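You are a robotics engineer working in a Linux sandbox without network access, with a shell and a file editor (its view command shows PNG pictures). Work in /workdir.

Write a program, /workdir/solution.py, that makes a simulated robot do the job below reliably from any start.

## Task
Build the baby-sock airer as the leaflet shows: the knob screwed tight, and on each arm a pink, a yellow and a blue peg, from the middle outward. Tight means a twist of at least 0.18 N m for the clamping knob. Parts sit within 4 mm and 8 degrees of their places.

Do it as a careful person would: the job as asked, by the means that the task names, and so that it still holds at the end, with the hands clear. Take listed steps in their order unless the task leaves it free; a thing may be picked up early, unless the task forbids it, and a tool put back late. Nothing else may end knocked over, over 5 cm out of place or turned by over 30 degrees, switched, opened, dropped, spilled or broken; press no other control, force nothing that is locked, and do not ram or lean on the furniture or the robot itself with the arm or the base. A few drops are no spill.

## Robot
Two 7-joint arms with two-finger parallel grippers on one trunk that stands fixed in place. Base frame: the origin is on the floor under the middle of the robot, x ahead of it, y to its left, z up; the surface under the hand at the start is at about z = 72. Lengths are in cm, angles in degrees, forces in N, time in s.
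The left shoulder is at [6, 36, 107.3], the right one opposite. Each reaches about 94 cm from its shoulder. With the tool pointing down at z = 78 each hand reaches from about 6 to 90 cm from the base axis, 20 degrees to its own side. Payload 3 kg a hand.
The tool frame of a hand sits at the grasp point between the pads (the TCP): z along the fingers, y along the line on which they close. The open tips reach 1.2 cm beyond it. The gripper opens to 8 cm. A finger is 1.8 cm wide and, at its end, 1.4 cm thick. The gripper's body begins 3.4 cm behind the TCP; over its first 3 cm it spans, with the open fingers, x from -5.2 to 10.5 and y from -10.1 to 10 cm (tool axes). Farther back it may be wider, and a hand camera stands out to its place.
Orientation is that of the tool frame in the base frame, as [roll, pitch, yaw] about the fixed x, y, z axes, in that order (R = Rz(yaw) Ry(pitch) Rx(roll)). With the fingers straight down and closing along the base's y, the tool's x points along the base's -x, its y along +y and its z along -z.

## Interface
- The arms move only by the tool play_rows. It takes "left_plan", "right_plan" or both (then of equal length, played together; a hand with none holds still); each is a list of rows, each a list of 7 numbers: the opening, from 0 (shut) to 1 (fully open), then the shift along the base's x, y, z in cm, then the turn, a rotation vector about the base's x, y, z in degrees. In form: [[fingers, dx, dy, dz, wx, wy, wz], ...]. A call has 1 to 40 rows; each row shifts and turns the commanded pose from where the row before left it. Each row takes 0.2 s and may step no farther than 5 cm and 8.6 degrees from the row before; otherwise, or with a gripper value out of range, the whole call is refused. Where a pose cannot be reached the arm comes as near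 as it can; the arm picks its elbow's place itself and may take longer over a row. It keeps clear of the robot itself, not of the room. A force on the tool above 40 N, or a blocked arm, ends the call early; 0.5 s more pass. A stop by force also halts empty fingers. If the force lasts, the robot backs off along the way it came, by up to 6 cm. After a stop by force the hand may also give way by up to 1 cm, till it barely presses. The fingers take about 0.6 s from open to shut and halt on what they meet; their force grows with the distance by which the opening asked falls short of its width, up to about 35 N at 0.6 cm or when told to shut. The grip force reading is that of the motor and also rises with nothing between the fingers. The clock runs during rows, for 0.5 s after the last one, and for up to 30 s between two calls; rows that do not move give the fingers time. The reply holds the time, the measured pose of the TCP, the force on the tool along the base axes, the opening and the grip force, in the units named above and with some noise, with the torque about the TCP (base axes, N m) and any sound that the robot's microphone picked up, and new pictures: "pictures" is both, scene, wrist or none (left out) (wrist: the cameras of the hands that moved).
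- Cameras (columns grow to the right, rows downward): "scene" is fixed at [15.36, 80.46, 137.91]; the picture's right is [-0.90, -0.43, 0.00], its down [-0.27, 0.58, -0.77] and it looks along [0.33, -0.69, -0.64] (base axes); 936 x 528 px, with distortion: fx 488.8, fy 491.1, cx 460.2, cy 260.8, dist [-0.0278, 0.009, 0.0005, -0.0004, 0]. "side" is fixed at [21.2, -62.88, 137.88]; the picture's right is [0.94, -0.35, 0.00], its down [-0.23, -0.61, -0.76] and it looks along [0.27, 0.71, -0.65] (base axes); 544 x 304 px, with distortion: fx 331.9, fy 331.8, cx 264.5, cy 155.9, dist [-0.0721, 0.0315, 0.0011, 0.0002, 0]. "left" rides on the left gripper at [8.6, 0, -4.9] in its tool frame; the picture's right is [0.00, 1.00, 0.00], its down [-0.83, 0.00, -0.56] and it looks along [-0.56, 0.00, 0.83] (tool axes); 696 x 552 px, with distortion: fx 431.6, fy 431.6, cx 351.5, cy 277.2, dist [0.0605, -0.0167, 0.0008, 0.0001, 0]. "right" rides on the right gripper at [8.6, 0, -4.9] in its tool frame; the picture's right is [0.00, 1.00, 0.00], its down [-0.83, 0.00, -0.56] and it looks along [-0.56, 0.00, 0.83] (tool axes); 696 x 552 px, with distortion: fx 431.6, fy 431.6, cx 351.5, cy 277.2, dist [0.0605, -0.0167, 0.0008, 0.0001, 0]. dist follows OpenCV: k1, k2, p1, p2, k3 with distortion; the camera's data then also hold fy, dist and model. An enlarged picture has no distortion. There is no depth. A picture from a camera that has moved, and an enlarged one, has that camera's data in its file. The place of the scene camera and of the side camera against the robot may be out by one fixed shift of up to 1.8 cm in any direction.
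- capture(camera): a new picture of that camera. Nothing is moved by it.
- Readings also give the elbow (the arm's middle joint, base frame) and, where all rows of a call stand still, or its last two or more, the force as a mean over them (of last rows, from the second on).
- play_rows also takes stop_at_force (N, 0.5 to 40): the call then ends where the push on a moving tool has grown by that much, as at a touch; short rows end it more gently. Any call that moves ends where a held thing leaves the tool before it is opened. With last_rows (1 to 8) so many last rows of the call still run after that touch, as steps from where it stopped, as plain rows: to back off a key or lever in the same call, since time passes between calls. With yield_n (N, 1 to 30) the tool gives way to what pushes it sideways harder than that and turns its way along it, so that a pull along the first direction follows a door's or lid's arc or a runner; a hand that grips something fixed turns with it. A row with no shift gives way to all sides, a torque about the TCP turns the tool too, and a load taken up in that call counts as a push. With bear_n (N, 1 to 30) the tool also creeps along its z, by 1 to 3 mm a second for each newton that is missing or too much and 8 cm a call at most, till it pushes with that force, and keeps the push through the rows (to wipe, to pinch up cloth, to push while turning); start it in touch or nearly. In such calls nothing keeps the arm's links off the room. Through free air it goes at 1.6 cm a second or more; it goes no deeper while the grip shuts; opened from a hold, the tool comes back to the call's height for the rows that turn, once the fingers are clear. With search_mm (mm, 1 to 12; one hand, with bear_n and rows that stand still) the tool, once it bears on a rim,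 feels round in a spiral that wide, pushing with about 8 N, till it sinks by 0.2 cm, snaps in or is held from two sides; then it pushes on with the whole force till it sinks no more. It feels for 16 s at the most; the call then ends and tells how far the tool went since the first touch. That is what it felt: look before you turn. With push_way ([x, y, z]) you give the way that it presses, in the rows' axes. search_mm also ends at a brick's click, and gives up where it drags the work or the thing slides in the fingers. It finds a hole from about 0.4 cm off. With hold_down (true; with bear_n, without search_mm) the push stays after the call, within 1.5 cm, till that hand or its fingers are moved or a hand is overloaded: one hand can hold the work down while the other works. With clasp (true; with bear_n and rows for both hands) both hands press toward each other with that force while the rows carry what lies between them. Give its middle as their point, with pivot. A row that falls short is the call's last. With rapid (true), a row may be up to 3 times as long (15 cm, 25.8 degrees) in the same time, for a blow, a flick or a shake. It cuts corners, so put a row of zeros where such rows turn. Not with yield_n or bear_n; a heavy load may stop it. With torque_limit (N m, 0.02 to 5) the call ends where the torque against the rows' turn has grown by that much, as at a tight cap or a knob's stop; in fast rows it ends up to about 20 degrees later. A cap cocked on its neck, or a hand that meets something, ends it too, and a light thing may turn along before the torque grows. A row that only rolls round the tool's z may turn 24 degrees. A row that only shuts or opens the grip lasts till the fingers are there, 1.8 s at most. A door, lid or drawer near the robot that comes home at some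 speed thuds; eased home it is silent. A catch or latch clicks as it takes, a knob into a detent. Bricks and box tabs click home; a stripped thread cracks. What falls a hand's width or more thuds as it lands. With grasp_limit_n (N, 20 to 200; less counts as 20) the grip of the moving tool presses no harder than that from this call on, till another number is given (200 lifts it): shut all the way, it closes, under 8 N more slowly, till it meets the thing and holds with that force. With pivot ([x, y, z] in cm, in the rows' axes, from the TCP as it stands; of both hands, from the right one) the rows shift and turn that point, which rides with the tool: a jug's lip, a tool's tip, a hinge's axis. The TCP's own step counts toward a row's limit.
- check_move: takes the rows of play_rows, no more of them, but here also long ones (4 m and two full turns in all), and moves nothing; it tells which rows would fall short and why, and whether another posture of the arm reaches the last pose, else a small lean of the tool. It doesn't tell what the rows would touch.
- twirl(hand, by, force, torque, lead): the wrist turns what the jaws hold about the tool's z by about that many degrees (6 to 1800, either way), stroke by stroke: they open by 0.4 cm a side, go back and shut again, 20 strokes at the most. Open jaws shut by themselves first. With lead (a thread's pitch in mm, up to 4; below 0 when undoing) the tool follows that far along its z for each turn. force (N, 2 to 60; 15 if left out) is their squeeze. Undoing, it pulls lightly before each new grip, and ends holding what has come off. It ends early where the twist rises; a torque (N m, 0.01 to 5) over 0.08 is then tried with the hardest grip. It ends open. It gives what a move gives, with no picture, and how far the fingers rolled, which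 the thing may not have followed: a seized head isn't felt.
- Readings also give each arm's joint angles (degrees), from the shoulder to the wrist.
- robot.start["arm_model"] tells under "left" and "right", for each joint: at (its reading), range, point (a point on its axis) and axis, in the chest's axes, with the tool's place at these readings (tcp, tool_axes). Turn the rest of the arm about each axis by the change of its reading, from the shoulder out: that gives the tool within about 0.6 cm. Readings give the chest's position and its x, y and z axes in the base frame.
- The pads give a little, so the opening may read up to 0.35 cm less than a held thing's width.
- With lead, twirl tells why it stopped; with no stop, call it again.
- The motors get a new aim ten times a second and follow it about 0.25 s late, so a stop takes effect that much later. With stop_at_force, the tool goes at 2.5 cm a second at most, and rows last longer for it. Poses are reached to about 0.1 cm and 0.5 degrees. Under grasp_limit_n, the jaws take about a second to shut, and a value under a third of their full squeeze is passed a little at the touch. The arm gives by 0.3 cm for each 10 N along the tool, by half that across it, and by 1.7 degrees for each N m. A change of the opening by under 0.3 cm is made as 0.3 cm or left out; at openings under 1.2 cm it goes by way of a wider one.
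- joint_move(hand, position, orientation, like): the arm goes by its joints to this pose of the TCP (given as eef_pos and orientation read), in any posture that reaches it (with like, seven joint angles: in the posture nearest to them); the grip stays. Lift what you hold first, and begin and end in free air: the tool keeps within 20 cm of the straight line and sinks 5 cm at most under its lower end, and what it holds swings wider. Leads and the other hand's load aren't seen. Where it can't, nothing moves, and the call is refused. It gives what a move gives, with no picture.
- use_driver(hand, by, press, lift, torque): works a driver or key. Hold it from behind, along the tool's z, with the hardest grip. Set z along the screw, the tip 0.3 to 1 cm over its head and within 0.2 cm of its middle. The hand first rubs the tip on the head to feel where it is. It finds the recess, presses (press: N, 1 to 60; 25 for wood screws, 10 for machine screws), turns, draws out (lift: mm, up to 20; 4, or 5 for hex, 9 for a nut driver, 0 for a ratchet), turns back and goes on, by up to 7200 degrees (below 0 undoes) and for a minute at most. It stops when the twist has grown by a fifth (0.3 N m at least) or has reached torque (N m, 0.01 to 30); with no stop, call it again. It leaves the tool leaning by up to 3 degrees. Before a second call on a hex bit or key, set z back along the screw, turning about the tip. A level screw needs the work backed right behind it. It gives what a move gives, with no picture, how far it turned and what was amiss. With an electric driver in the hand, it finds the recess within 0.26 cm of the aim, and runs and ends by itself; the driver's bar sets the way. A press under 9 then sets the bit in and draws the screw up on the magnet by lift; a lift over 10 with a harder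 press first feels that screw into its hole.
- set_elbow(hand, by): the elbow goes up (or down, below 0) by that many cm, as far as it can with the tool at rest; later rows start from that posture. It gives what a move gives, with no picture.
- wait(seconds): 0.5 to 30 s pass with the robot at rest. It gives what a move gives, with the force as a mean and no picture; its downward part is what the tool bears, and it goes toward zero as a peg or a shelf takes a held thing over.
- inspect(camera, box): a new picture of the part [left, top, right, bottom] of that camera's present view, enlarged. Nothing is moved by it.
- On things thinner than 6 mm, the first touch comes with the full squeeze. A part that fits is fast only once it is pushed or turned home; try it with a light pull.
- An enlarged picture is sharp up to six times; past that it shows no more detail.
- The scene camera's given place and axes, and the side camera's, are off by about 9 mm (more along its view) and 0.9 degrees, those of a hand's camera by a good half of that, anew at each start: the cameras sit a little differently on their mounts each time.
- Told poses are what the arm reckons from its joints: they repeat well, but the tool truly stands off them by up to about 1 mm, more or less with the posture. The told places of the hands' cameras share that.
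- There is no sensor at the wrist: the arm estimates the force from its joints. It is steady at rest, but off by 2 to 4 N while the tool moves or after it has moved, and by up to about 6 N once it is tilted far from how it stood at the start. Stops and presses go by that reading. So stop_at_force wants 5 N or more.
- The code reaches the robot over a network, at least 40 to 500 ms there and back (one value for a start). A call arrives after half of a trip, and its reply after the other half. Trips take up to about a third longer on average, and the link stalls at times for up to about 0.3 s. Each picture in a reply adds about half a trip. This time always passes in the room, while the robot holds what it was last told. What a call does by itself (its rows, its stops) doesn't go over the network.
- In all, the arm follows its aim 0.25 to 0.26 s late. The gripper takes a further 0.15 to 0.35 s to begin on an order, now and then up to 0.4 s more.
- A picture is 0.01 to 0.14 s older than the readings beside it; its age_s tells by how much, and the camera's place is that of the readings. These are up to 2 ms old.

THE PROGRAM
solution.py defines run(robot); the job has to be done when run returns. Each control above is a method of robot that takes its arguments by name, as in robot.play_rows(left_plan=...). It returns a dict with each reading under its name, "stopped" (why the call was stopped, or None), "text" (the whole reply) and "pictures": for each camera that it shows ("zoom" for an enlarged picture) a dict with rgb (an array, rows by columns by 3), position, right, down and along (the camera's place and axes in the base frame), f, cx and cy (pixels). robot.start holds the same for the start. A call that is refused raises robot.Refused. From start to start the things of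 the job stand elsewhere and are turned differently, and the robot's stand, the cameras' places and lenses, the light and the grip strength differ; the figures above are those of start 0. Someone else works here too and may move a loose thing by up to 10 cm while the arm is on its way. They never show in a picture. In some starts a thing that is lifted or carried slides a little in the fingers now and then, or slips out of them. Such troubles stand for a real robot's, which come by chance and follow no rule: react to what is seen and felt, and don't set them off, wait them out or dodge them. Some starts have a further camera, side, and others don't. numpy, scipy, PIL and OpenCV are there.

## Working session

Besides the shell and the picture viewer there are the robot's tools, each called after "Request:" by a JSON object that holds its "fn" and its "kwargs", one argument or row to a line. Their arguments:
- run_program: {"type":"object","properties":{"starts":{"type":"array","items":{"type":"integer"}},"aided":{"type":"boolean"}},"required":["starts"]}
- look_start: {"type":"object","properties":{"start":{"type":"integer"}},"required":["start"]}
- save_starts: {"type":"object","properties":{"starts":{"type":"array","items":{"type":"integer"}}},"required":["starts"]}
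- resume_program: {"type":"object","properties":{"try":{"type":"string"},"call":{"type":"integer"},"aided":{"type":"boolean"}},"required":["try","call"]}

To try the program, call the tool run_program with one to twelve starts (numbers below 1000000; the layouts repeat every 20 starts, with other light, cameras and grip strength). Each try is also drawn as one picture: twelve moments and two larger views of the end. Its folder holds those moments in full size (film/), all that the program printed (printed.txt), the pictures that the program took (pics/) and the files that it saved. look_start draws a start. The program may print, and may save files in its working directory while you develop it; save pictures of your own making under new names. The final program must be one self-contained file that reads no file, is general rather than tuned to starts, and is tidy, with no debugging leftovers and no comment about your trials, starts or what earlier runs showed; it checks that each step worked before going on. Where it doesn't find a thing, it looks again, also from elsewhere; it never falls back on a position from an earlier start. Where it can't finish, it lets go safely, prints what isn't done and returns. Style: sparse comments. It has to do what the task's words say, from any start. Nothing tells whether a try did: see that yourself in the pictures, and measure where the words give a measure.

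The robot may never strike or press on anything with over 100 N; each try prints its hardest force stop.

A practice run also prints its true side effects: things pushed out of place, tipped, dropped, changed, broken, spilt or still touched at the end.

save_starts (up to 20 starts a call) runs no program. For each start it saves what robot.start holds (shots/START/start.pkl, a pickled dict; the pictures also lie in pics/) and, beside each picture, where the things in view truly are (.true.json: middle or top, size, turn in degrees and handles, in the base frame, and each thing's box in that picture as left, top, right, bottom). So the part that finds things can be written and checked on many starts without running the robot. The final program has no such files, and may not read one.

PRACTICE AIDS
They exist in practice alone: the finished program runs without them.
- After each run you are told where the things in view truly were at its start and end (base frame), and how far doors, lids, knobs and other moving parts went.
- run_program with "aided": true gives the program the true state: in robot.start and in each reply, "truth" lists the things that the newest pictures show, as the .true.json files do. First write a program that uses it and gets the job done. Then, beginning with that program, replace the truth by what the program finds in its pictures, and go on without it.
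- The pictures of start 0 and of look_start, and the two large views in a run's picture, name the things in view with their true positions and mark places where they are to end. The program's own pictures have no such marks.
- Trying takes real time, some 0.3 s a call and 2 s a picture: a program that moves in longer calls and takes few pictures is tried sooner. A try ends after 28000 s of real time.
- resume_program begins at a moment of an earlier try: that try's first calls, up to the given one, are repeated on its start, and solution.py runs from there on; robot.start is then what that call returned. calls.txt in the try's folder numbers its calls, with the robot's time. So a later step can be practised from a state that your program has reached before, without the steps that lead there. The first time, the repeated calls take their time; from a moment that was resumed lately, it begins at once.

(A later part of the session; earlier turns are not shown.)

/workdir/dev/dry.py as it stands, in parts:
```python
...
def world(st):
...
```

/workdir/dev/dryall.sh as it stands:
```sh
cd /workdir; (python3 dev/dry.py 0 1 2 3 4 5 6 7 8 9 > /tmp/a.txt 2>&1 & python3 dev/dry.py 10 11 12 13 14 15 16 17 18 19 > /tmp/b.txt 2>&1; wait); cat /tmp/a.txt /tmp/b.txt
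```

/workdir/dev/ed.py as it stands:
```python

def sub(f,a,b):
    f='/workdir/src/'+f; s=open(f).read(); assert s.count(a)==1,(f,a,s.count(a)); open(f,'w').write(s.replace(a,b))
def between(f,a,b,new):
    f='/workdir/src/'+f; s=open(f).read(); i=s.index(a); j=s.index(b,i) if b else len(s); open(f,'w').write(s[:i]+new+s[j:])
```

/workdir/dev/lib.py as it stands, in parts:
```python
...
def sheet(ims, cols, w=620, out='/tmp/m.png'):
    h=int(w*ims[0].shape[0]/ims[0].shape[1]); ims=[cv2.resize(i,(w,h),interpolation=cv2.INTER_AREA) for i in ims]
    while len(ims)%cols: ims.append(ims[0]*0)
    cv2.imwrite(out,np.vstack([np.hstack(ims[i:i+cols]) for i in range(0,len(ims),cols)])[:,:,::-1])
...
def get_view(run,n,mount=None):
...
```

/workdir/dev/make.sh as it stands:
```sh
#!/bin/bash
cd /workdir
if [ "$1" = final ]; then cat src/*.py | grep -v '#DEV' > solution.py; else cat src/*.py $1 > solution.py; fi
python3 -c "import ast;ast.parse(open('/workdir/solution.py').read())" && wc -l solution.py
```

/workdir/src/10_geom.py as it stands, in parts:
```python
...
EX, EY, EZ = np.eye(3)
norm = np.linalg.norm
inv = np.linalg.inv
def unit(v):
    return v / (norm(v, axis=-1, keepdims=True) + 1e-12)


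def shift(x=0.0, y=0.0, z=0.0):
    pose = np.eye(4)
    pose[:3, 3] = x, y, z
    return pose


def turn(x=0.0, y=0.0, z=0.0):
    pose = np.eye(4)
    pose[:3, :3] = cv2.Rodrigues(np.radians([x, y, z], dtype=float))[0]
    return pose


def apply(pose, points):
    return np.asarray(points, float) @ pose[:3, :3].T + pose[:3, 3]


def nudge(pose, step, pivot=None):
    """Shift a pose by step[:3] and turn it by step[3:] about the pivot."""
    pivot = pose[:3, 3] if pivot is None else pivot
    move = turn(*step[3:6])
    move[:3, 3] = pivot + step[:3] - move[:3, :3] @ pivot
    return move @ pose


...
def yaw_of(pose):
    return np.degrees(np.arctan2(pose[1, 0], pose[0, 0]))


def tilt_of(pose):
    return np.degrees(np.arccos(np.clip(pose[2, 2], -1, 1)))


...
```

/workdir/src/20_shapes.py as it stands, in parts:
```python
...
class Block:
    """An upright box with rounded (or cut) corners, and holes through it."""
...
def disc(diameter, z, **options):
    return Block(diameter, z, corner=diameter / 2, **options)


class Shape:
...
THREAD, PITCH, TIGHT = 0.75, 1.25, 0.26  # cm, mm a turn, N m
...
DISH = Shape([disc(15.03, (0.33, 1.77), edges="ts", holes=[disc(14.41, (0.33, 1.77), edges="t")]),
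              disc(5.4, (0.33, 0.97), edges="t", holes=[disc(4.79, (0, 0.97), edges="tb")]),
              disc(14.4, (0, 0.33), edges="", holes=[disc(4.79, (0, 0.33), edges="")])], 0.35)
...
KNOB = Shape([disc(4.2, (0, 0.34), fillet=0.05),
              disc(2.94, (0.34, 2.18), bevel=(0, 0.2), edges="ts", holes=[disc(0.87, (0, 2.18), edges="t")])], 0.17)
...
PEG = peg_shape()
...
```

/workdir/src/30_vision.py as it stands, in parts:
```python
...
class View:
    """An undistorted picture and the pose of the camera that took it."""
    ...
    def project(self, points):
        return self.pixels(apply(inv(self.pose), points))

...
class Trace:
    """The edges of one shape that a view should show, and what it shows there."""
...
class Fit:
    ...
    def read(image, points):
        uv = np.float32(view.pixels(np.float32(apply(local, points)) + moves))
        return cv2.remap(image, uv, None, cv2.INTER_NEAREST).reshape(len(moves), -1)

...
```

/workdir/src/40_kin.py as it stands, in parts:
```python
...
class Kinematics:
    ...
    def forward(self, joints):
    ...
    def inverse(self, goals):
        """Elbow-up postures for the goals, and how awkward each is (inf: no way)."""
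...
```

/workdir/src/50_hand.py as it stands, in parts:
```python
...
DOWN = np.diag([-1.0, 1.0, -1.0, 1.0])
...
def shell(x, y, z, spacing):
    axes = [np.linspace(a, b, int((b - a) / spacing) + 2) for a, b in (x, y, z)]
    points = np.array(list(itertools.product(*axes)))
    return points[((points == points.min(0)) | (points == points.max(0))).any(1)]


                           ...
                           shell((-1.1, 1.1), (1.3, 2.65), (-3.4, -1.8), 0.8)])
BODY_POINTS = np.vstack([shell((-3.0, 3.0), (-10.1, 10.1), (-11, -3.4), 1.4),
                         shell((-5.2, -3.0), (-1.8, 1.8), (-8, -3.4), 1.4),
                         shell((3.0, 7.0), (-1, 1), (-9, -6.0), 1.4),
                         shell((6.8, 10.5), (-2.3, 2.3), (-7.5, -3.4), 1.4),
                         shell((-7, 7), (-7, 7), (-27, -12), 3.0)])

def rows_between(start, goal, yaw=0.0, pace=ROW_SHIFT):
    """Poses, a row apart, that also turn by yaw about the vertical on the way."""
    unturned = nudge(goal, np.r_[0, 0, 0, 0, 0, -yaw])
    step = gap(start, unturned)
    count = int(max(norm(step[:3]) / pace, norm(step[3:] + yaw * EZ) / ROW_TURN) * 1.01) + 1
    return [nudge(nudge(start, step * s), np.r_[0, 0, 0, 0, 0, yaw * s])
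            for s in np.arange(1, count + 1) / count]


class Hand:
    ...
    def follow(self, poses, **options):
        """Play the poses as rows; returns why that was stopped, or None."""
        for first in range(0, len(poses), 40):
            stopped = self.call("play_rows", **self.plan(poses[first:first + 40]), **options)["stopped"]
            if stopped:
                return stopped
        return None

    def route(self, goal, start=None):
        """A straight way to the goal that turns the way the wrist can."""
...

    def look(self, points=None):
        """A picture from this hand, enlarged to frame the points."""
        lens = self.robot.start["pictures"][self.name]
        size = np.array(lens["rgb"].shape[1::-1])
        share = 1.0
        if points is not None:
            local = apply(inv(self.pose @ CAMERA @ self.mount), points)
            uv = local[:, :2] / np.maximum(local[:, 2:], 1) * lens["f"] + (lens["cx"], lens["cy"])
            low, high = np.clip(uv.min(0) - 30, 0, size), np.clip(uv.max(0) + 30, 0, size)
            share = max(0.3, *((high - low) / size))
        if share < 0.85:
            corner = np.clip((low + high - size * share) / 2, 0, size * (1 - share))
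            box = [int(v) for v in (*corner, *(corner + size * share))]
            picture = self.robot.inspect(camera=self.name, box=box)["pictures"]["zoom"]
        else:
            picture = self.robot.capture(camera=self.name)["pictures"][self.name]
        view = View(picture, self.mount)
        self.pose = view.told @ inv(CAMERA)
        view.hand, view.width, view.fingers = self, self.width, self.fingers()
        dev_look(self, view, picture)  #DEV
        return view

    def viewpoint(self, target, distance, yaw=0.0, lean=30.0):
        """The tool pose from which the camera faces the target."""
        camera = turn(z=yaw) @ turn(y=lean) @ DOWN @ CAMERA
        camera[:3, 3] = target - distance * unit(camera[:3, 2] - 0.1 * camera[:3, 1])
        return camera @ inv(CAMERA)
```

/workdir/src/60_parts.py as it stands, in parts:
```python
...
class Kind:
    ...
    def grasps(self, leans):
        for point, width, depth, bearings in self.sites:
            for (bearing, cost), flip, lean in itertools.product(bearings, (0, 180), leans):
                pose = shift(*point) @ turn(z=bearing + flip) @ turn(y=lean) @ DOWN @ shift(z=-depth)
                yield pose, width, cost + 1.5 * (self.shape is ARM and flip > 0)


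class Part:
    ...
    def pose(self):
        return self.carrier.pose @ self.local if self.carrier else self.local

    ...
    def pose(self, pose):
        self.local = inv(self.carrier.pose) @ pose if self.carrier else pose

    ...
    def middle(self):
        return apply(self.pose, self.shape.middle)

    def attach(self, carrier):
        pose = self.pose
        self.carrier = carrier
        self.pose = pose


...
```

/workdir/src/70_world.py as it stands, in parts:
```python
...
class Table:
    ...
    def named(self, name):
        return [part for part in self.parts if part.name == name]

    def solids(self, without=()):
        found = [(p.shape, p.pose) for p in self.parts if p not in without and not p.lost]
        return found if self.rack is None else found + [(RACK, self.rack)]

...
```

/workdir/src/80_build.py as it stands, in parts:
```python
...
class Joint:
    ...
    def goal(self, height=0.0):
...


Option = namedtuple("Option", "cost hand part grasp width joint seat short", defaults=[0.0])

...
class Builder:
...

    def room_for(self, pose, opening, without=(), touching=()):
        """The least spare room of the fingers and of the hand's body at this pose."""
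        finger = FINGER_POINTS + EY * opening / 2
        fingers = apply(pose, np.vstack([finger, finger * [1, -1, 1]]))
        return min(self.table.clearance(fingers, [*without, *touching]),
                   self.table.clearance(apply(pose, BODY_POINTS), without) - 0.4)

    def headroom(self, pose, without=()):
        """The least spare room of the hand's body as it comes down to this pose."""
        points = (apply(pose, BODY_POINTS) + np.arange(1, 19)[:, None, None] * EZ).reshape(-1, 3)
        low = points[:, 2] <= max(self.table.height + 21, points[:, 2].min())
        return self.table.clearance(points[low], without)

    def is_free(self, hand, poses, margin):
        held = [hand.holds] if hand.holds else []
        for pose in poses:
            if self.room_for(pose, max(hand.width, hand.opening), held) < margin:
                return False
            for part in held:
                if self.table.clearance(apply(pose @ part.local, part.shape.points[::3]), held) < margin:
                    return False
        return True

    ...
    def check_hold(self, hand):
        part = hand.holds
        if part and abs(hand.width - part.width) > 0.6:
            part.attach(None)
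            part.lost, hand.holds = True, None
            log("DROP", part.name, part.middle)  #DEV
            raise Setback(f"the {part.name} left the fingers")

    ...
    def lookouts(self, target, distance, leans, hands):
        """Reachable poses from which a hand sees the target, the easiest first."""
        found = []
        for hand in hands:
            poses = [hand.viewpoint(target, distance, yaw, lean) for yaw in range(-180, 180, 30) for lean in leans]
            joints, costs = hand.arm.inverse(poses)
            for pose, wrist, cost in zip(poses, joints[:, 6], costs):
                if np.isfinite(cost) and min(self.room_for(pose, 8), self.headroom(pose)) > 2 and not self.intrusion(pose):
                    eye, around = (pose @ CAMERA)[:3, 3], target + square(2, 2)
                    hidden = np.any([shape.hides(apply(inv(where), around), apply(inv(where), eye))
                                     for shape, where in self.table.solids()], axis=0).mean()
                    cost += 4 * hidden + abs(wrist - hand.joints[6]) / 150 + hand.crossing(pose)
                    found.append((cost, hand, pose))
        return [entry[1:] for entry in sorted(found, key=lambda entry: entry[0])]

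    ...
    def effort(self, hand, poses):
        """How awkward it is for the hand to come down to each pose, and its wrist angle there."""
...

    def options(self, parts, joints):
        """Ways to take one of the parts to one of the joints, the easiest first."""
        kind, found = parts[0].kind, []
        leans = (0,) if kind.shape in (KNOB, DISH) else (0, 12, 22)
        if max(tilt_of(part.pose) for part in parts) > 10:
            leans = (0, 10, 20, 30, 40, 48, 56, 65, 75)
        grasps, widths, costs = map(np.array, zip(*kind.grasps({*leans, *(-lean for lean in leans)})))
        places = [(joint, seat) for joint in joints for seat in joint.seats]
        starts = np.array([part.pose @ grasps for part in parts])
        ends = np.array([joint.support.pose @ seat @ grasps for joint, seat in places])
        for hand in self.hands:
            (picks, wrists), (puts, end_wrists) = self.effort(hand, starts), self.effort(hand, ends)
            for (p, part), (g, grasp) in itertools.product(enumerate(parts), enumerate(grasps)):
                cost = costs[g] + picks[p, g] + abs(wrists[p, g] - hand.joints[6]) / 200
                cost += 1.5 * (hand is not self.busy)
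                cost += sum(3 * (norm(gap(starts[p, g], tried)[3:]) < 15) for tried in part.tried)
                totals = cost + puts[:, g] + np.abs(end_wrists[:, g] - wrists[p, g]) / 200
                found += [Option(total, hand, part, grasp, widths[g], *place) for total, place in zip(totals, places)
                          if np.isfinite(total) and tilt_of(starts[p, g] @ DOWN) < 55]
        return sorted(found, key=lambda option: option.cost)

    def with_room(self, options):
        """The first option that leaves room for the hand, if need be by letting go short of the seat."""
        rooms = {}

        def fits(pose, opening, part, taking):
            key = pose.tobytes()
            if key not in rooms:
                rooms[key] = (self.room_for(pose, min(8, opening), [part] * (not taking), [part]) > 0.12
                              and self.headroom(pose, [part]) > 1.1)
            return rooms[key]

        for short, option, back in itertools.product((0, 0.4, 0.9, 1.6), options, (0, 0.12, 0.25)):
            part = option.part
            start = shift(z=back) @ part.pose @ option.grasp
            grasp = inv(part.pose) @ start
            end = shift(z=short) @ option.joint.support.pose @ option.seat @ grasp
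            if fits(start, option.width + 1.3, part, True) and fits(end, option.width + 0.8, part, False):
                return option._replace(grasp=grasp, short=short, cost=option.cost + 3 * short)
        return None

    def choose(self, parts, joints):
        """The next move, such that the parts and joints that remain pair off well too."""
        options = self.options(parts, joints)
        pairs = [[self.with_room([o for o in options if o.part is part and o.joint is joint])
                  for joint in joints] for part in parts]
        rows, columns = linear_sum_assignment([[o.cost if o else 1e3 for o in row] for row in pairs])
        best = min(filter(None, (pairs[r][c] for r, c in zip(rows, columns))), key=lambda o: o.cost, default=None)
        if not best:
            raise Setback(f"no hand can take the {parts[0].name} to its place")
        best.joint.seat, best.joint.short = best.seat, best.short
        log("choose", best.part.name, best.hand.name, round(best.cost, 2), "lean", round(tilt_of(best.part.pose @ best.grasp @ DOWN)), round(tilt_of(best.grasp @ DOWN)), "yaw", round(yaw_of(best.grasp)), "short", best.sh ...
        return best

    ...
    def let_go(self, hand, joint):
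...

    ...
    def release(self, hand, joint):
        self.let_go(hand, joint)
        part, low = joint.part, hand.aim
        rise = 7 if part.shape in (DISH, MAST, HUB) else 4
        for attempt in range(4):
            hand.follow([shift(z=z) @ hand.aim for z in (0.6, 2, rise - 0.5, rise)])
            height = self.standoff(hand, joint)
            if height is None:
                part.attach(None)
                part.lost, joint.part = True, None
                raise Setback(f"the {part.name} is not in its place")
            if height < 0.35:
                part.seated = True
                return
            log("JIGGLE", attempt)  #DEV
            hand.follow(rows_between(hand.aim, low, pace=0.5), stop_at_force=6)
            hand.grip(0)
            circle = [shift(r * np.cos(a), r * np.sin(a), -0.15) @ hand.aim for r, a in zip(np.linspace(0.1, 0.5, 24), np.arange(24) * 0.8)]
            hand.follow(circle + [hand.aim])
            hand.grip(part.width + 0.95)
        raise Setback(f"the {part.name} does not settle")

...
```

```bash
cd /workdir; python3 - <<'E'
import sys; sys.argv=['x']
exec(open('dev/dry.py').read())
H=Shape([Block((6.2,20.4),(-10.5,-3.4)),disc(9,(-16,-10.5)),disc(10.5,(-28,-16))],0.5)
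ims=[]
for st,cam,hn in ((0,'scene','left'),(0,'side','right'),(3,'side','left'),(5,'scene','right')):
    b=world(st); h=getattr(b,hn)
    if cam not in h.robot.start['pictures']: continue
    v=View(h.robot.start['pictures'][cam])
    _,pts,ax=h.arm.forward(h.joints[None]); print(apply(inv(h.pose),pts[0][4:]), h.joints)
    c=v.project(apply(h.pose,(0,0,-13))); s=v.f/norm(v.pose[:3,3]-h.pose[:3,3])*24; k=600/(2*s)
    M=np.array([[k,0,-(c[0]-s)*k],[0,k,-(c[1]-s)*k]]); im=cv2.warpAffine(v.rgb,M,(600,600),flags=cv2.INTER_CUBIC)
    t=Trace(v,H,inv(v.pose)@h.pose)
    for uv in t.uv: cv2.circle(im,tuple((M@np.r_[uv,1]).astype(int)),1,(255,0,0),-1)
    for uv in v.project(pts[0][4:]): cv2.circle(im,tuple((M@np.r_[uv,1]).astype(int)),4,(0,0,255),-1)
    ims.append(im)
sheet(ims,2,600)
E
```

```text
[[  8.334   2.775 -20.68 ]
 [  8.334   2.775 -20.68 ]
 [ -0.026   0.032  -9.978]] [ 13.5  -4.5   5.  129.1   0.4  55.4  18.3]
[[  8.777  -0.473 -20.68 ]
 [  8.777  -0.473 -20.68 ]
 [ -0.001   0.015  -9.98 ]] [ -0.5 -11.5   4.6 139.8   1.2  51.6   3.3]
[[  8.46    2.328 -20.723]
 [  8.46    2.328 -20.723]
 [ -0.03   -0.017 -10.021]] [  9.4   4.8   5.9 112.5  -0.6  62.6  15.4]
[[  8.698  -1.209 -20.745]
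 [  8.698  -1.209 -20.745]
 [ -0.029   0.048 -10.06 ]] [  5.6  -1.3   2.6 133.1   0.1  48.1   8.1]
```

View /tmp/m.png

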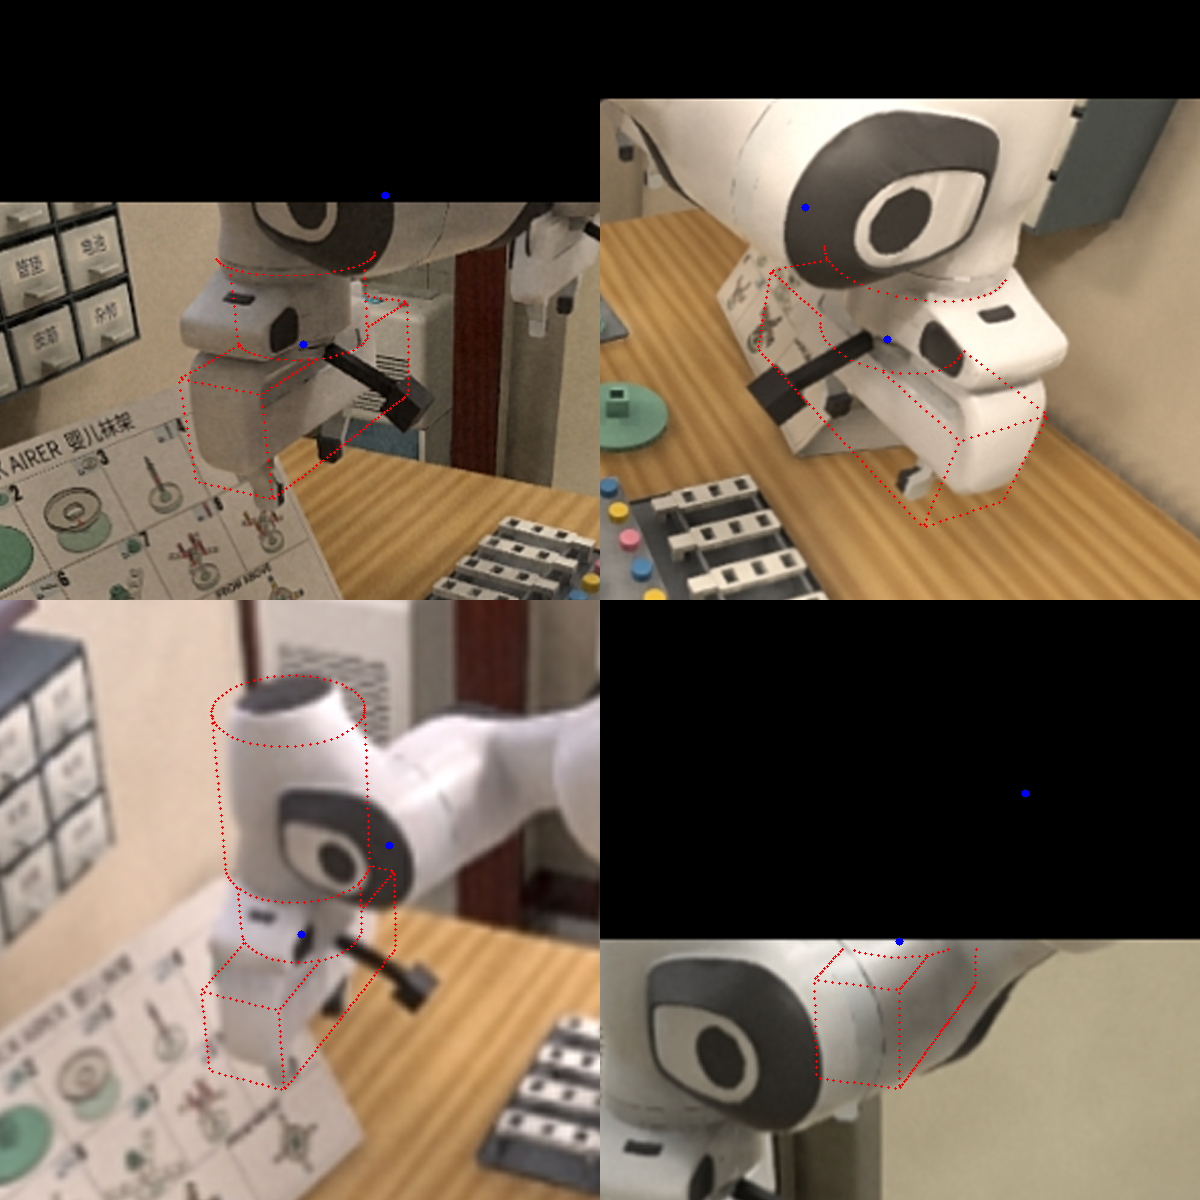

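```bash
cd /workdir; python3 - <<'E'
exec(open('dev/ed.py').read())
between('50_hand.py','BODY_POINTS = np','def rows_between','''BODY_POINTS = np.vstack([shell((-3.0, 3.0), (-10.1, 10.1), (-10.5, -3.4), 1.4),
                         shell((-5.2, -3.0), (-1.8, 1.8), (-8, -3.4), 1.4),
                         shell((3.0, 7.0), (-1, 1), (-9, -6.0), 1.4),
                         shell((6.8, 10.5), (-2.3, 2.3), (-7.5, -3.4), 1.4),
                         shell((-4.4, 4.4), (-9.3, 9.3), (-15, -10.8), 2.2),
                         shell((-5, 5), (-5, 5), (-28, -16), 2.6)])
WRIST_POINTS = unit(shell((-1, 1), (-1, 1), (-1, 1), 0.4)) * (7.5, 7.5, 5.5)


''')
sub('50_hand.py','''    def look(self, points=None):''','''    def body(self, pose):
        """Points on the hand and on the wrist's joint, which stands out toward the elbow."""
        towards = unit(apply(inv(pose), self.arm.shoulder + 25 * EZ) * (1, 1, 0))
        return apply(pose, np.vstack([BODY_POINTS, WRIST_POINTS + 8.8 * towards - 20.7 * EZ]))

    def look(self, points=None):''')
f='/workdir/src/80_build.py'; s=open(f).read()
s=s.replace('def room_for(self, pose,','def room_for(self, hand, pose,').replace('self.room_for(pose','self.room_for(hand, pose')
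s=s.replace('def headroom(self, pose','def headroom(self, hand, pose').replace('self.headroom(pose','self.headroom(hand, pose')
s=s.replace('apply(pose, BODY_POINTS)','hand.body(pose)')
s=s.replace('def fits(pose, opening, part, taking):\n            key = pose.tobytes()','def fits(hand, pose, opening, part, taking):\n            key = hand, pose.tobytes()')
s=s.replace('            part = option.part\n','            hand, part = option.hand, option.part\n').replace('fits(start,','fits(hand, start,').replace('fits(end,','fits(hand, end,')
s=s.replace('(0,) if kind.shape in (KNOB, DISH) else','(0,) if kind.shape is DISH else')
open(f,'w').write(s)
sub('80_build.py','''        part = hand.holds
        part.attach(joint.support)
        joint.part, hand.holds = part, None
        for _ in range(4):
            reply''','''        self.let_go(hand, joint)
        part = joint.part
        (point, _, depth, _), axis = part.kind.sites[0], joint.goal(THREAD)
        upright = axis @ shift(*point) @ turn(z=yaw_of(inv(axis) @ hand.pose @ DOWN)) @ DOWN @ shift(z=-depth)
        hand.follow(rows_between(hand.aim, upright) + [upright])
        for _ in range(4):
            reply''')
E
bash dev/dryall.sh | awk '{print $1,$2,$10,$(NF-3),$(NF-2),$(NF-1),$NF}' | paste - -; dev/make.sh
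```

```text
0 6 kL2 bR1 bR1 bR1 bL3	1 5 kL2 bR0 bR0 bR1 bR2
2 6 kL2 bR0 bR2 bR2 bR4	3 6 kL2 bR0 bR1 bR2 bR2
4 6 kL2 bR0 bR0 bR2 bR2	5 6 kL2 bR0 bR0 bR2 bR2
6 6 kL2 bR0 bR0 bR0 bR2	7 6 kL2 bR0 bR1 bR1 bR2
8 6 kL2 bR1 bR1 bR1 bR4	9 6 kL2 bR1 bR1 bR1 bL4
10 6 kL2 bR1 bR0 bR1 bR3	11 9 kL2 bR0 bR1 bR2 bR4
12 6 kL2 bR0 bR1 bL2 bL0	13 6 kL0 bL1 bL0 bL1 bL2
14 19 kL2 peg to its place	15 6 kL2 bR0 bR0 bL2 bL0
16 6 kL2 bL0 bL0 bL2 bL2	17 6 kL2 bR0 bR0 bR1 bR2
18 6 kL2 bL0 bL0 bL0 bL1	19 6 kL2 bL1 bL2 bL3 bR4
1639 solution.py
```

```bash
cd /workdir; cat >> dev/dry.py <<'E'
def plan_view(b,extra=(),out='/tmp/m.png'):
    im=np.full((620,1100,3),255,np.uint8); f=lambda p:(int(550-p[1]*7),int(640-p[0]*7))
    for s,p in b.table.solids():
        for q in apply(p,s.points): cv2.circle(im,f(q),1,(0,0,0) if q[2]<84 else (255,0,0),-1)
    for pts in extra:
        for q in pts: cv2.circle(im,f(q),1,(0,0,255),-1)
    cv2.imwrite(out,im)
E
python3 - <<'E'
import sys; sys.argv=['x','14']
exec(open('dev/dry.py').read())
t=b.table; p=[p for p in t.parts if not p.seated][0]; print(p.middle,t.named('foot')[0].middle,yaw_of(t.named('foot')[0].pose))
for g,w,c in p.kind.grasps((0,12,-12,22,-22)):
    r=b.headroom(b.right,p.pose@g,[p]); 
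    if r>0.5: print(round(yaw_of(g)),round(tilt_of(g@DOWN)),round(r,2),round(b.room_for(b.right,p.pose@g,3.5,[],[p]),2),b.effort(b.right,(p.pose@g)[None])[0],b.effort(b.left,(p.pose@g)[None])[0],round(b.headroom(b.left,p.pose@g,[p]),2))
plan_view(b)
for st in range(20):
    w=world(st); f=w.table.named('foot')[0].middle; print(st,round(min(norm((q.middle-f)[:2]) for q in w.table.parts if q.shape is PEG),1),end='; ')
E
```

```text
14 19 dL0 mL1 hL1 aL2 aL3 aR3 aR2 kL2 pL1 pR2 pR1 pR3 yR0 yR1 yR1 yR2 bR1 bR2 bR2 no hand can take the blue peg to its place
[ 40.99  -11.302  76.45 ] [48.6  4.9 74.3] 158.0
150 22 0.53 0.01 [1.1] [inf] 0.53
0 20.6; 1 24.6; 2 20.2; 3 21.9; 4 28.7; 5 21.0; 6 15.7; 7 22.6; 8 23.5; 9 24.3; 10 23.9; 11 18.8; 12 26.4; 13 23.5; 14 17.9; 15 23.5; 16 26.5; 17 20.3; 18 26.9; 19 19.7; 
```

View /tmp/m.png

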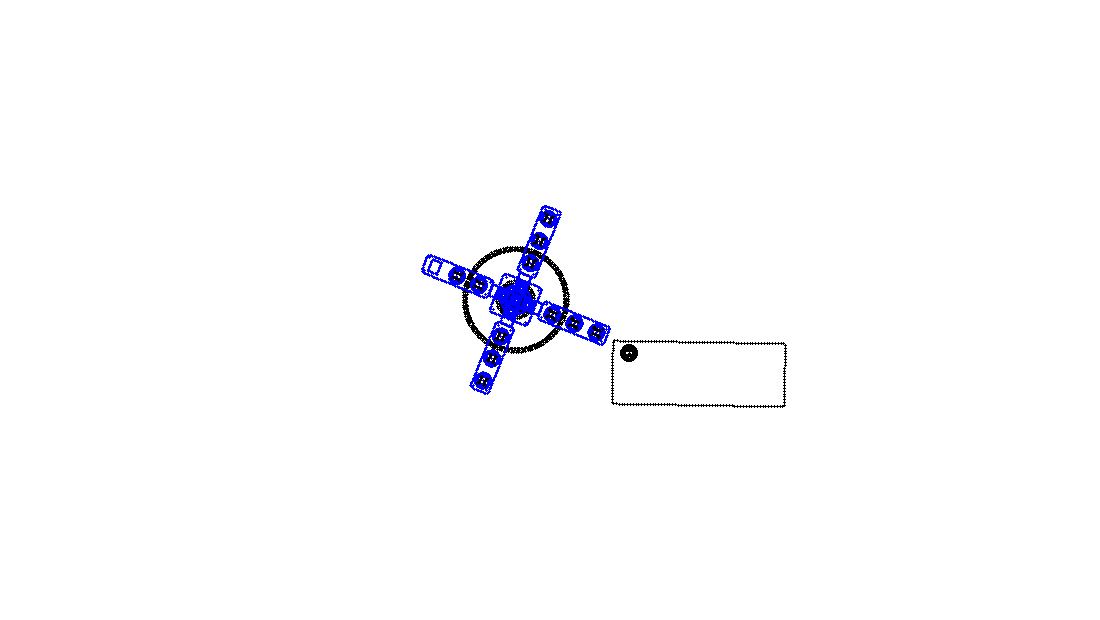

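```bash
cd /workdir; ls runs/009_start0/film runs/009_start18/film | head -40; python3 - <<'E'
exec(open('dev/lib.py').read())
fs=sorted(glob.glob('runs/009_start0/film/*.png'))[1:5]+sorted(glob.glob('runs/009_start18/film/*.png'))[1:6]
ims=[cv2.imread(f)[:,:,::-1] for f in fs]; print(ims[0].shape)
h,w=ims[0].shape[:2]
sheet([i[:int(h*.85),int(w*.2):int(w*.65)] for i in ims],3,450)
E
```

```text
runs/009_start0/film:
00_0s.png
01_37s.png
02_55s.png
03_75s.png
04_96s.png
05_119s.png
06_145s.png
07_179s.png
08_305s.png
09_404s.png
10_475s.png
11_534s.png

runs/009_start18/film:
00_0s.png
01_56s.png
02_73s.png
03_85s.png
04_105s.png
05_127s.png
06_149s.png
07_181s.png
08_214s.png
09_319s.png
10_413s.png
11_478s.png
(400, 640, 3)
```

View /tmp/m.png

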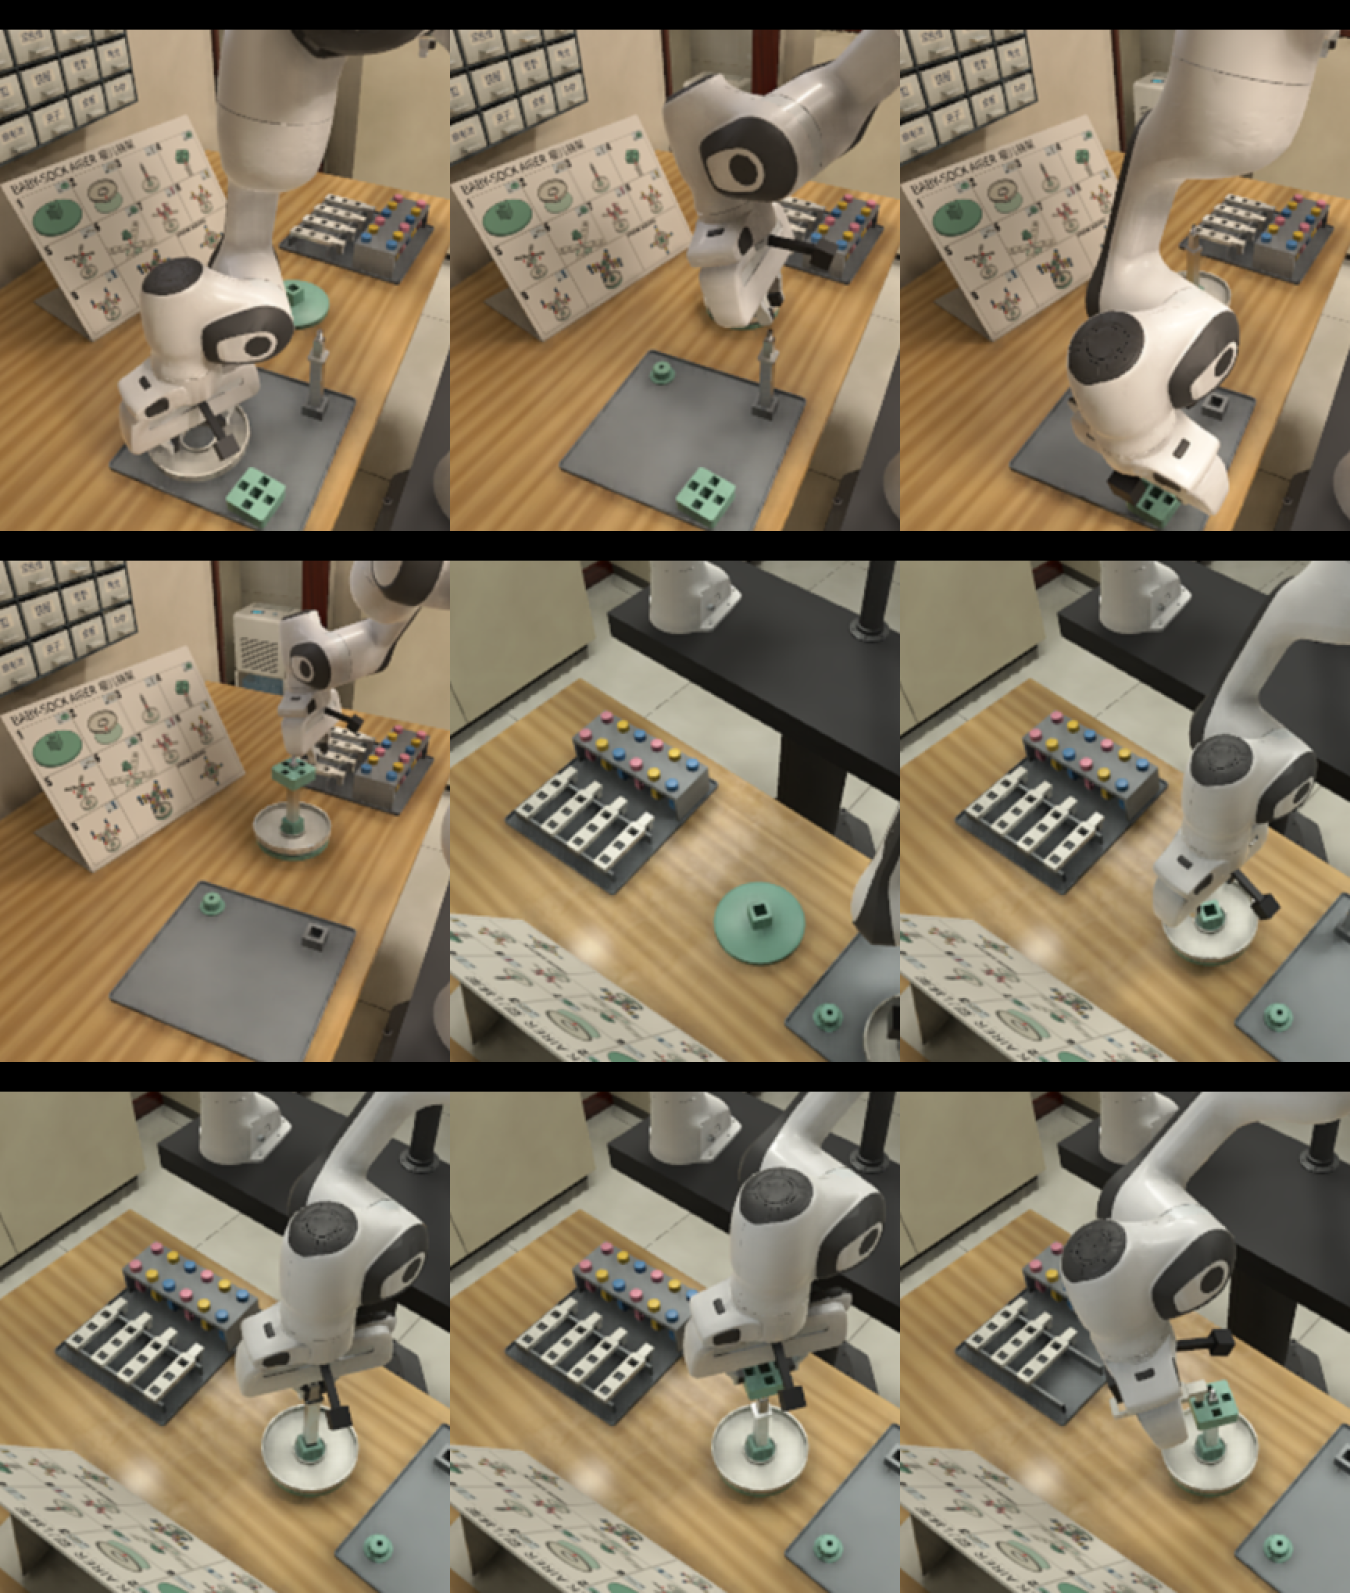

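```bash
cd /workdir; cat > dev/x_lean.py <<'E'

def run(robot):
    b = Builder(robot); h = b.right; b.front = 80
    b.left.follow(b.left.route(b.left.viewpoint(np.array([50, -50, 92]), 48, 90, 0)))
    h.opening = 3
    h.follow(h.route(shift(50, -50, 86) @ DOWN))
    b.left.look(apply(h.pose, BODY_POINTS[BODY_POINTS[:, 2] > -12]))
    for lean in (55, 65):
        goals = [shift(50, -38, 80) @ turn(z=y) @ turn(y=lean) @ DOWN for y in (-70, -90, -110)]
        j, c = h.arm.inverse(goals); print(c, j.round())
        g = goals[int(np.argmin(c + [0.3, 0, 0.6]))]
        h.follow(h.route(shift(z=10) @ g)); h.follow(rows_between(h.aim, g, pace=2))
        s = h.follow(rows_between(g, shift(z=-7.5) @ g, pace=0.25), stop_at_force=6)
        print(lean, 'TCP height', h.pose[2, 3] - 72, 'lean', tilt_of(h.pose @ DOWN), 'model low', h.body(h.pose)[:, 2].min() - 72, h.body(h.pose)[len(BODY_POINTS):, 2].min() - 72, s)
        h.follow(rows_between(h.aim, shift(z=10) @ g, pace=2))
E
dev/make.sh dev/x_lean.py; python3 - <<'E'
import sys; sys.argv=['x']
exec(open('/workdir/dev/dry.py').read())
for st in range(20):
    w=world(st); print(st,w.table.rack[:2,3],w.table.named('foot')[0].middle[:2],w.table.named('dish')[0].middle[:2])
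E
```

```text
1654 solution.py
0 [ 35.352 -19.675] [46.9  9.1] [46.3 44. ]
1 [ 39.748 -26.275] [49.7  7.2] [52.5 42.9]
2 [ 34.8  -31.39] [45.8 -2.9] [46.3 36.5]
3 [ 37.2   -21.149] [50.2  8.2] [51.4 44. ]
4 [ 47.9   -31.749] [59.2  5.7] [63. 35.]
5 [ 38.317 -20.97 ] [49.2  8.3] [51.9 46.4]
6 [ 45.899 -25.764] [52.5 -0.6] [56.9 43.7]
7 [ 40.266 -20.75 ] [47.7 11.4] [52.1 43.5]
8 [ 35.  -26.5] [40.8  6.8] [46.4 38.9]
9 [ 35.334 -24.946] [46.6  7.8] [46.8 42.1]
10 [ 38.435 -29.949] [48.5  2.8] [50.3 35.7]
11 [ 39.35  -19.648] [51.8  6.5] [50.9 45.5]
12 [ 39.538 -21.017] [52.  13.2] [52.  44.4]
13 [ 32.652 -12.495] [42.8 19.8] [47.1 56.2]
14 [ 38.016 -21.251] [48.6  4.9] [50.9 46.3]
15 [ 44.626 -20.436] [51.9 12.5] [56.3 44.8]
16 [ 37.395 -20.447] [49.  14.6] [52.2 46.2]
17 [ 39.235 -22.346] [48.8  6.8] [53. 45.]
18 [45.058 -9.974] [55.4 25.8] [57.  55.1]
19 [ 34.443 -32.229] [41.2 -2.9] [46.9 34.7]
```

```bash
cd /workdir; sed -i 's/shift(50, -38, 80)/shift(71, -25, 80)/; s/np.array(\[50, -50, 92\]), 48, 90, 0/np.array([50, -20, 98]), 34, 90, -12/; s/shift(50, -50, 86) @ DOWN/shift(50, -20, 92) @ turn(z=25) @ DOWN/' dev/x_lean.py; dev/make.sh dev/x_lean.py; python3 - <<'E'
import sys; sys.argv=['x']
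exec(open('/workdir/dev/dry.py').read())
b=world(0); p=b.left.viewpoint(np.array([50, -20, 98]), 34, 90, -12); print(p[:3,3],b.left.arm.inverse(p))
for lean in (55,65):
    print(b.right.arm.inverse([shift(71, -25, 80) @ turn(z=y) @ turn(y=lean) @ DOWN for y in (-70, -90, -110)]))
E
```

```text
1654 solution.py
[ 50.   -32.66 120.87] (array([[  65.2  ,  115.429,  -36.221,   32.   , -113.118,  179.877, -358.294]]), array([inf]))
(array([[ -3.11 ,  56.014,   0.036,  78.248,  49.867,  80.178,  41.962],
       [ -2.267,  47.837,   0.057,  94.286,  65.233,  64.297,  42.904],
       [  0.526,  42.261,   0.1  , 104.999,  84.922,  50.276,  41.118]]), array([0., 0., 0.]))
(array([[ -5.302,  61.504,   0.041,  71.863,  55.022,  89.471,  41.107],
       [ -4.754,  51.467,   0.054,  91.322,  70.758,  73.02 ,  39.058],
       [ -2.23 ,  44.71 ,   0.081, 104.247,  91.301,  59.608,  34.656]]), array([0., 0., 0.]))
```

```bash
cd /workdir; sed -i 's/34, 90, -12/40, -90, -40/; s/turn(z=25) @ DOWN/turn(z=-10) @ DOWN/' dev/x_lean.py; dev/make.sh dev/x_lean.py; python3 - <<'E'
import sys; sys.argv=['x']
exec(open('/workdir/dev/dry.py').read())
b=world(0); p=b.left.viewpoint(np.array([50, -20, 98]), 40, -90, -40); print(p[:3,3],b.left.arm.inverse(p))
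E
```

```text
1654 solution.py
[ 50.      7.498 114.447] (array([[ 23.535, -14.128,  -0.036, 130.372,  45.764,  55.34 , -90.718]]), array([0.]))
```

Request:
{"fn": "run_program", "kwargs": {
  "starts": [0],
  "aided": true
}}

```text
start 0: the program ran to its end; ended at 28 s after 11 calls; force stops 0; side effects: none; picture: runs/010_start0/film.png
truly, at the start (base frame, cm): weighted airer foot middle [46.9, 9.1, 74.3], turned -20.0 degrees; drip dish middle [46.3, 44.0, 73.4], turned -88.0 degrees; square mast middle [32.8, 31.6, 80.8], turned -88.0 degrees; square hub middle [33.9, 49.4, 73.6], turned 83.0 degrees; airer arm middle [50.3, -11.7, 74.4], turned -4.0 degrees; pink hanging peg middle [32.7, -17.5, 76.4], turned -94.0 degrees; yellow hanging peg middle [38.5, -13.9, 76.4], turned -94.0 degrees; blue hanging peg middle [33.2, -9.5, 76.4], turned -94.0 degrees; airer arm middle [49.9, -17.6, 74.4], turned -4.0 degrees; pink hanging peg middle [31.9, -29.5, 76.4], turned -94.0 degrees; yellow hanging peg middle [37.8, -25.9, 76.4], turned -94.0 degrees; blue hanging peg middle [32.4, -21.5, 76.4], turned -94.0 degrees; airer arm middle [49.5, -23.6, 74.4], turned -4.0 degrees; pink hanging peg middle [38.3, -17.9, 76.4], turned -94.0 degrees; yellow hanging peg middle [32.9, -13.5, 76.4], turned -94.0 degrees; blue hanging peg middle [38.8, -9.9, 76.4], turned -94.0 degrees
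truly, at the end (base frame, cm): weighted airer foot middle [46.9, 9.1, 74.3], turned -20.0 degrees; drip dish middle [46.3, 44.0, 73.4], turned -88.0 degrees; square mast middle [32.8, 31.6, 80.8], turned -88.0 degrees; square hub middle [33.9, 49.4, 73.6], turned 83.0 degrees; airer arm middle [50.3, -11.7, 74.4], turned -4.0 degrees; pink hanging peg middle [32.7, -17.5, 76.4], turned -94.0 degrees; yellow hanging peg middle [38.5, -13.9, 76.4], turned -94.0 degrees; blue hanging peg middle [33.2, -9.5, 76.4], turned -94.0 degrees; airer arm middle [49.9, -17.6, 74.4], turned -4.0 degrees; pink hanging peg middle [31.9, -29.5, 76.4], turned -94.0 degrees; yellow hanging peg middle [37.8, -25.9, 76.4], turned -94.0 degrees; blue hanging peg middle [32.4, -21.5, 76.4], turned -94.0 degrees; airer arm middle [49.5, -23.6, 74.4], turned -4.0 degrees; pink hanging peg middle [38.3, -17.9, 76.4], turned -94.0 degrees; yellow hanging peg middle [32.9, -13.5, 76.4], turned -94.0 degrees; blue hanging peg middle [38.8, -9.9, 76.4], turned -94.0 degrees
[0. 0. 0.] [[ -3.  56.   0.  78.  50.  80.  42.]
 [ -2.  48.   0.  94.  65.  64.  43.]
 [  1.  42.   0. 105.  85.  50.  41.]]
55 TCP height 1.7099999999999937 lean 55.10006087788951 model low -0.611294196043545 10.59775494218485 stopped in row 28 (right hand): the force on the tool changed by as much as was asked; the commanded pose now lies on the row's line, as far along as the tool got
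[0. 0. 0.] [[ -5.  62.   0.  72.  55.  89.  41.]
 [ -5.  51.   0.  91.  71.  73.  39.]
 [ -2.  45.   0. 104.  91.  60.  35.]]
65 TCP height 2.7900000000000063 lean 64.60037293303868 model low -0.45302666034331196 9.172642844041533 stopped in row 23 (right hand): the force on the tool changed by as much as was asked; the commanded pose now lies on the row's line, as far along as the tool got
```

```bash
cd /workdir; ls runs/010_start0/pics; cp $(ls runs/010_start0/pics/*.png | tail -1) /tmp/m.png
```

```text
000_left.json
000_left.png
000_right.json
000_right.png
000_scene.json
000_scene.png
000_side.json
000_side.png
003_zoom.json
003_zoom.png
```

View /tmp/m.png

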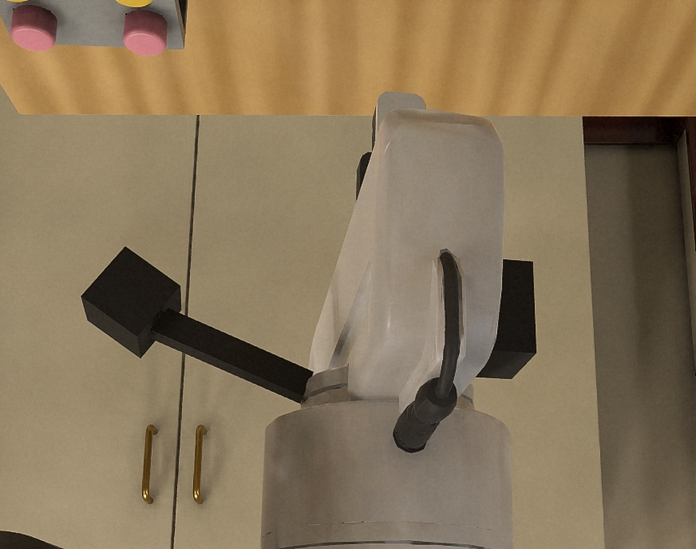

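```bash
cd /workdir; python3 - <<'E'
exec(open('dev/ed.py').read())
between('50_hand.py','BODY_POINTS = np','WRIST_POINTS =','''BODY_BOXES = [((-2.1, 2.1), (-10.1, 10.1), (-7, -3.4)), ((-3.1, 3.1), (-10.5, 10.5), (-10.5, -7)),
              ((-5.2, -2.5), (-2.2, 2.2), (-8.8, -4.45)), ((3.0, 7.0), (-0.6, 0.6), (-10.3, -6.5)),
              ((6.8, 10.5), (-1.6, 1.6), (-8, -3.6)), ((-4.4, 4.4), (-9.8, 9.8), (-15, -10.8)),
              ((-5, 5), (-5, 5), (-28, -16))]
BODY_POINTS = np.vstack([shell(*box, 1.4 if box[2][1] > -10 else 2.4) for box in BODY_BOXES])
''')
sub('80_build.py','''    def options(self, parts, joints):
        """Ways to take one of the parts to one of the joints, the easiest first."""
        kind, found = parts[0].kind, []
        leans = (0,) if kind.shape is DISH else (0, 12, 22)
        if max(tilt_of(part.pose) for part in parts) > 10:
            leans = (0, 10, 20, 30, 40, 48, 56, 65, 75)
''','''    def options(self, parts, joints, leans):
        """Ways to take one of the parts to one of the joints, the easiest first."""
        kind, found = parts[0].kind, []
''')
between('80_build.py','        options = self.options(parts, joints)','        best = min(filter','''        for leans in (SMALL_LEANS, ALL_LEANS):
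            options = self.options(parts, joints, leans)
            pairs = [[self.with_room([o for o in options if o.part is part and o.joint is joint])
                      for joint in joints] for part in parts]
            rows, columns = linear_sum_assignment([[o.cost if o else 1e3 for o in row] for row in pairs])
            if all(pairs[r][c] for r, c in zip(rows, columns)):
                break
''')
sub('80_build.py','''Option = namedtuple''','''SMALL_LEANS, ALL_LEANS = (0, 12, 22), (0, 12, 22, 32, 40, 47, 54, 65)
Option = namedtuple''')
E
python3 - <<'E'
exec(open('/workdir/dev/lib.py').read())
v=get_view('010_start0',3); im=v.rgb.copy(); P=shift(50,-20,92)@turn(z=-10)@DOWN
v.pose=v.told@nudge(np.eye(4),np.array([0.21,-0.34,0.08,0.09,-0.16,-0.27]))
H=Shape([Block((x[1]-x[0],y[1]-y[0]),z,at=(np.mean(x),np.mean(y))) for x,y,z in BODY_BOXES],0.3)
for uv in Trace(v,H,inv(v.pose)@P).uv: cv2.circle(im,tuple(uv.astype(int)),1,(255,0,0),-1)
cv2.imwrite('/tmp/m.png',im[:,:,::-1])
E
python3 dev/dry.py 14 6 11 18; dev/make.sh
```

```text
14 31 dL0 mL1 hL1 aL2 aL3 aR3 aR2 kL2 pL1 pR2 pR1 pR3 yR0 yR1 yR1 yR2 bR1 bR2 bR2 bR4
6 7 dL0 mL0 hL0 aR3 aR2 aR2 aR2 kL2 pL2 pL2 pR2 pR0 yR0 yR0 yR0 yR1 bR0 bR0 bR0 bR2
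11 9 dL0 mL1 hL1 aL2 aL2 aR3 aR2 kL2 pL1 pL1 pR2 pR2 yR0 yR0 yR1 yR2 bR1 bR1 bR2 bR3
18 6 dL0 mL0 hL0 aL2 aL2 aL2 aL4 kL3 pL1 pL1 pL1 pL1 yL0 yL1 yL1 yL1 bL0 bL0 bL0 bL1
1639 solution.py
```

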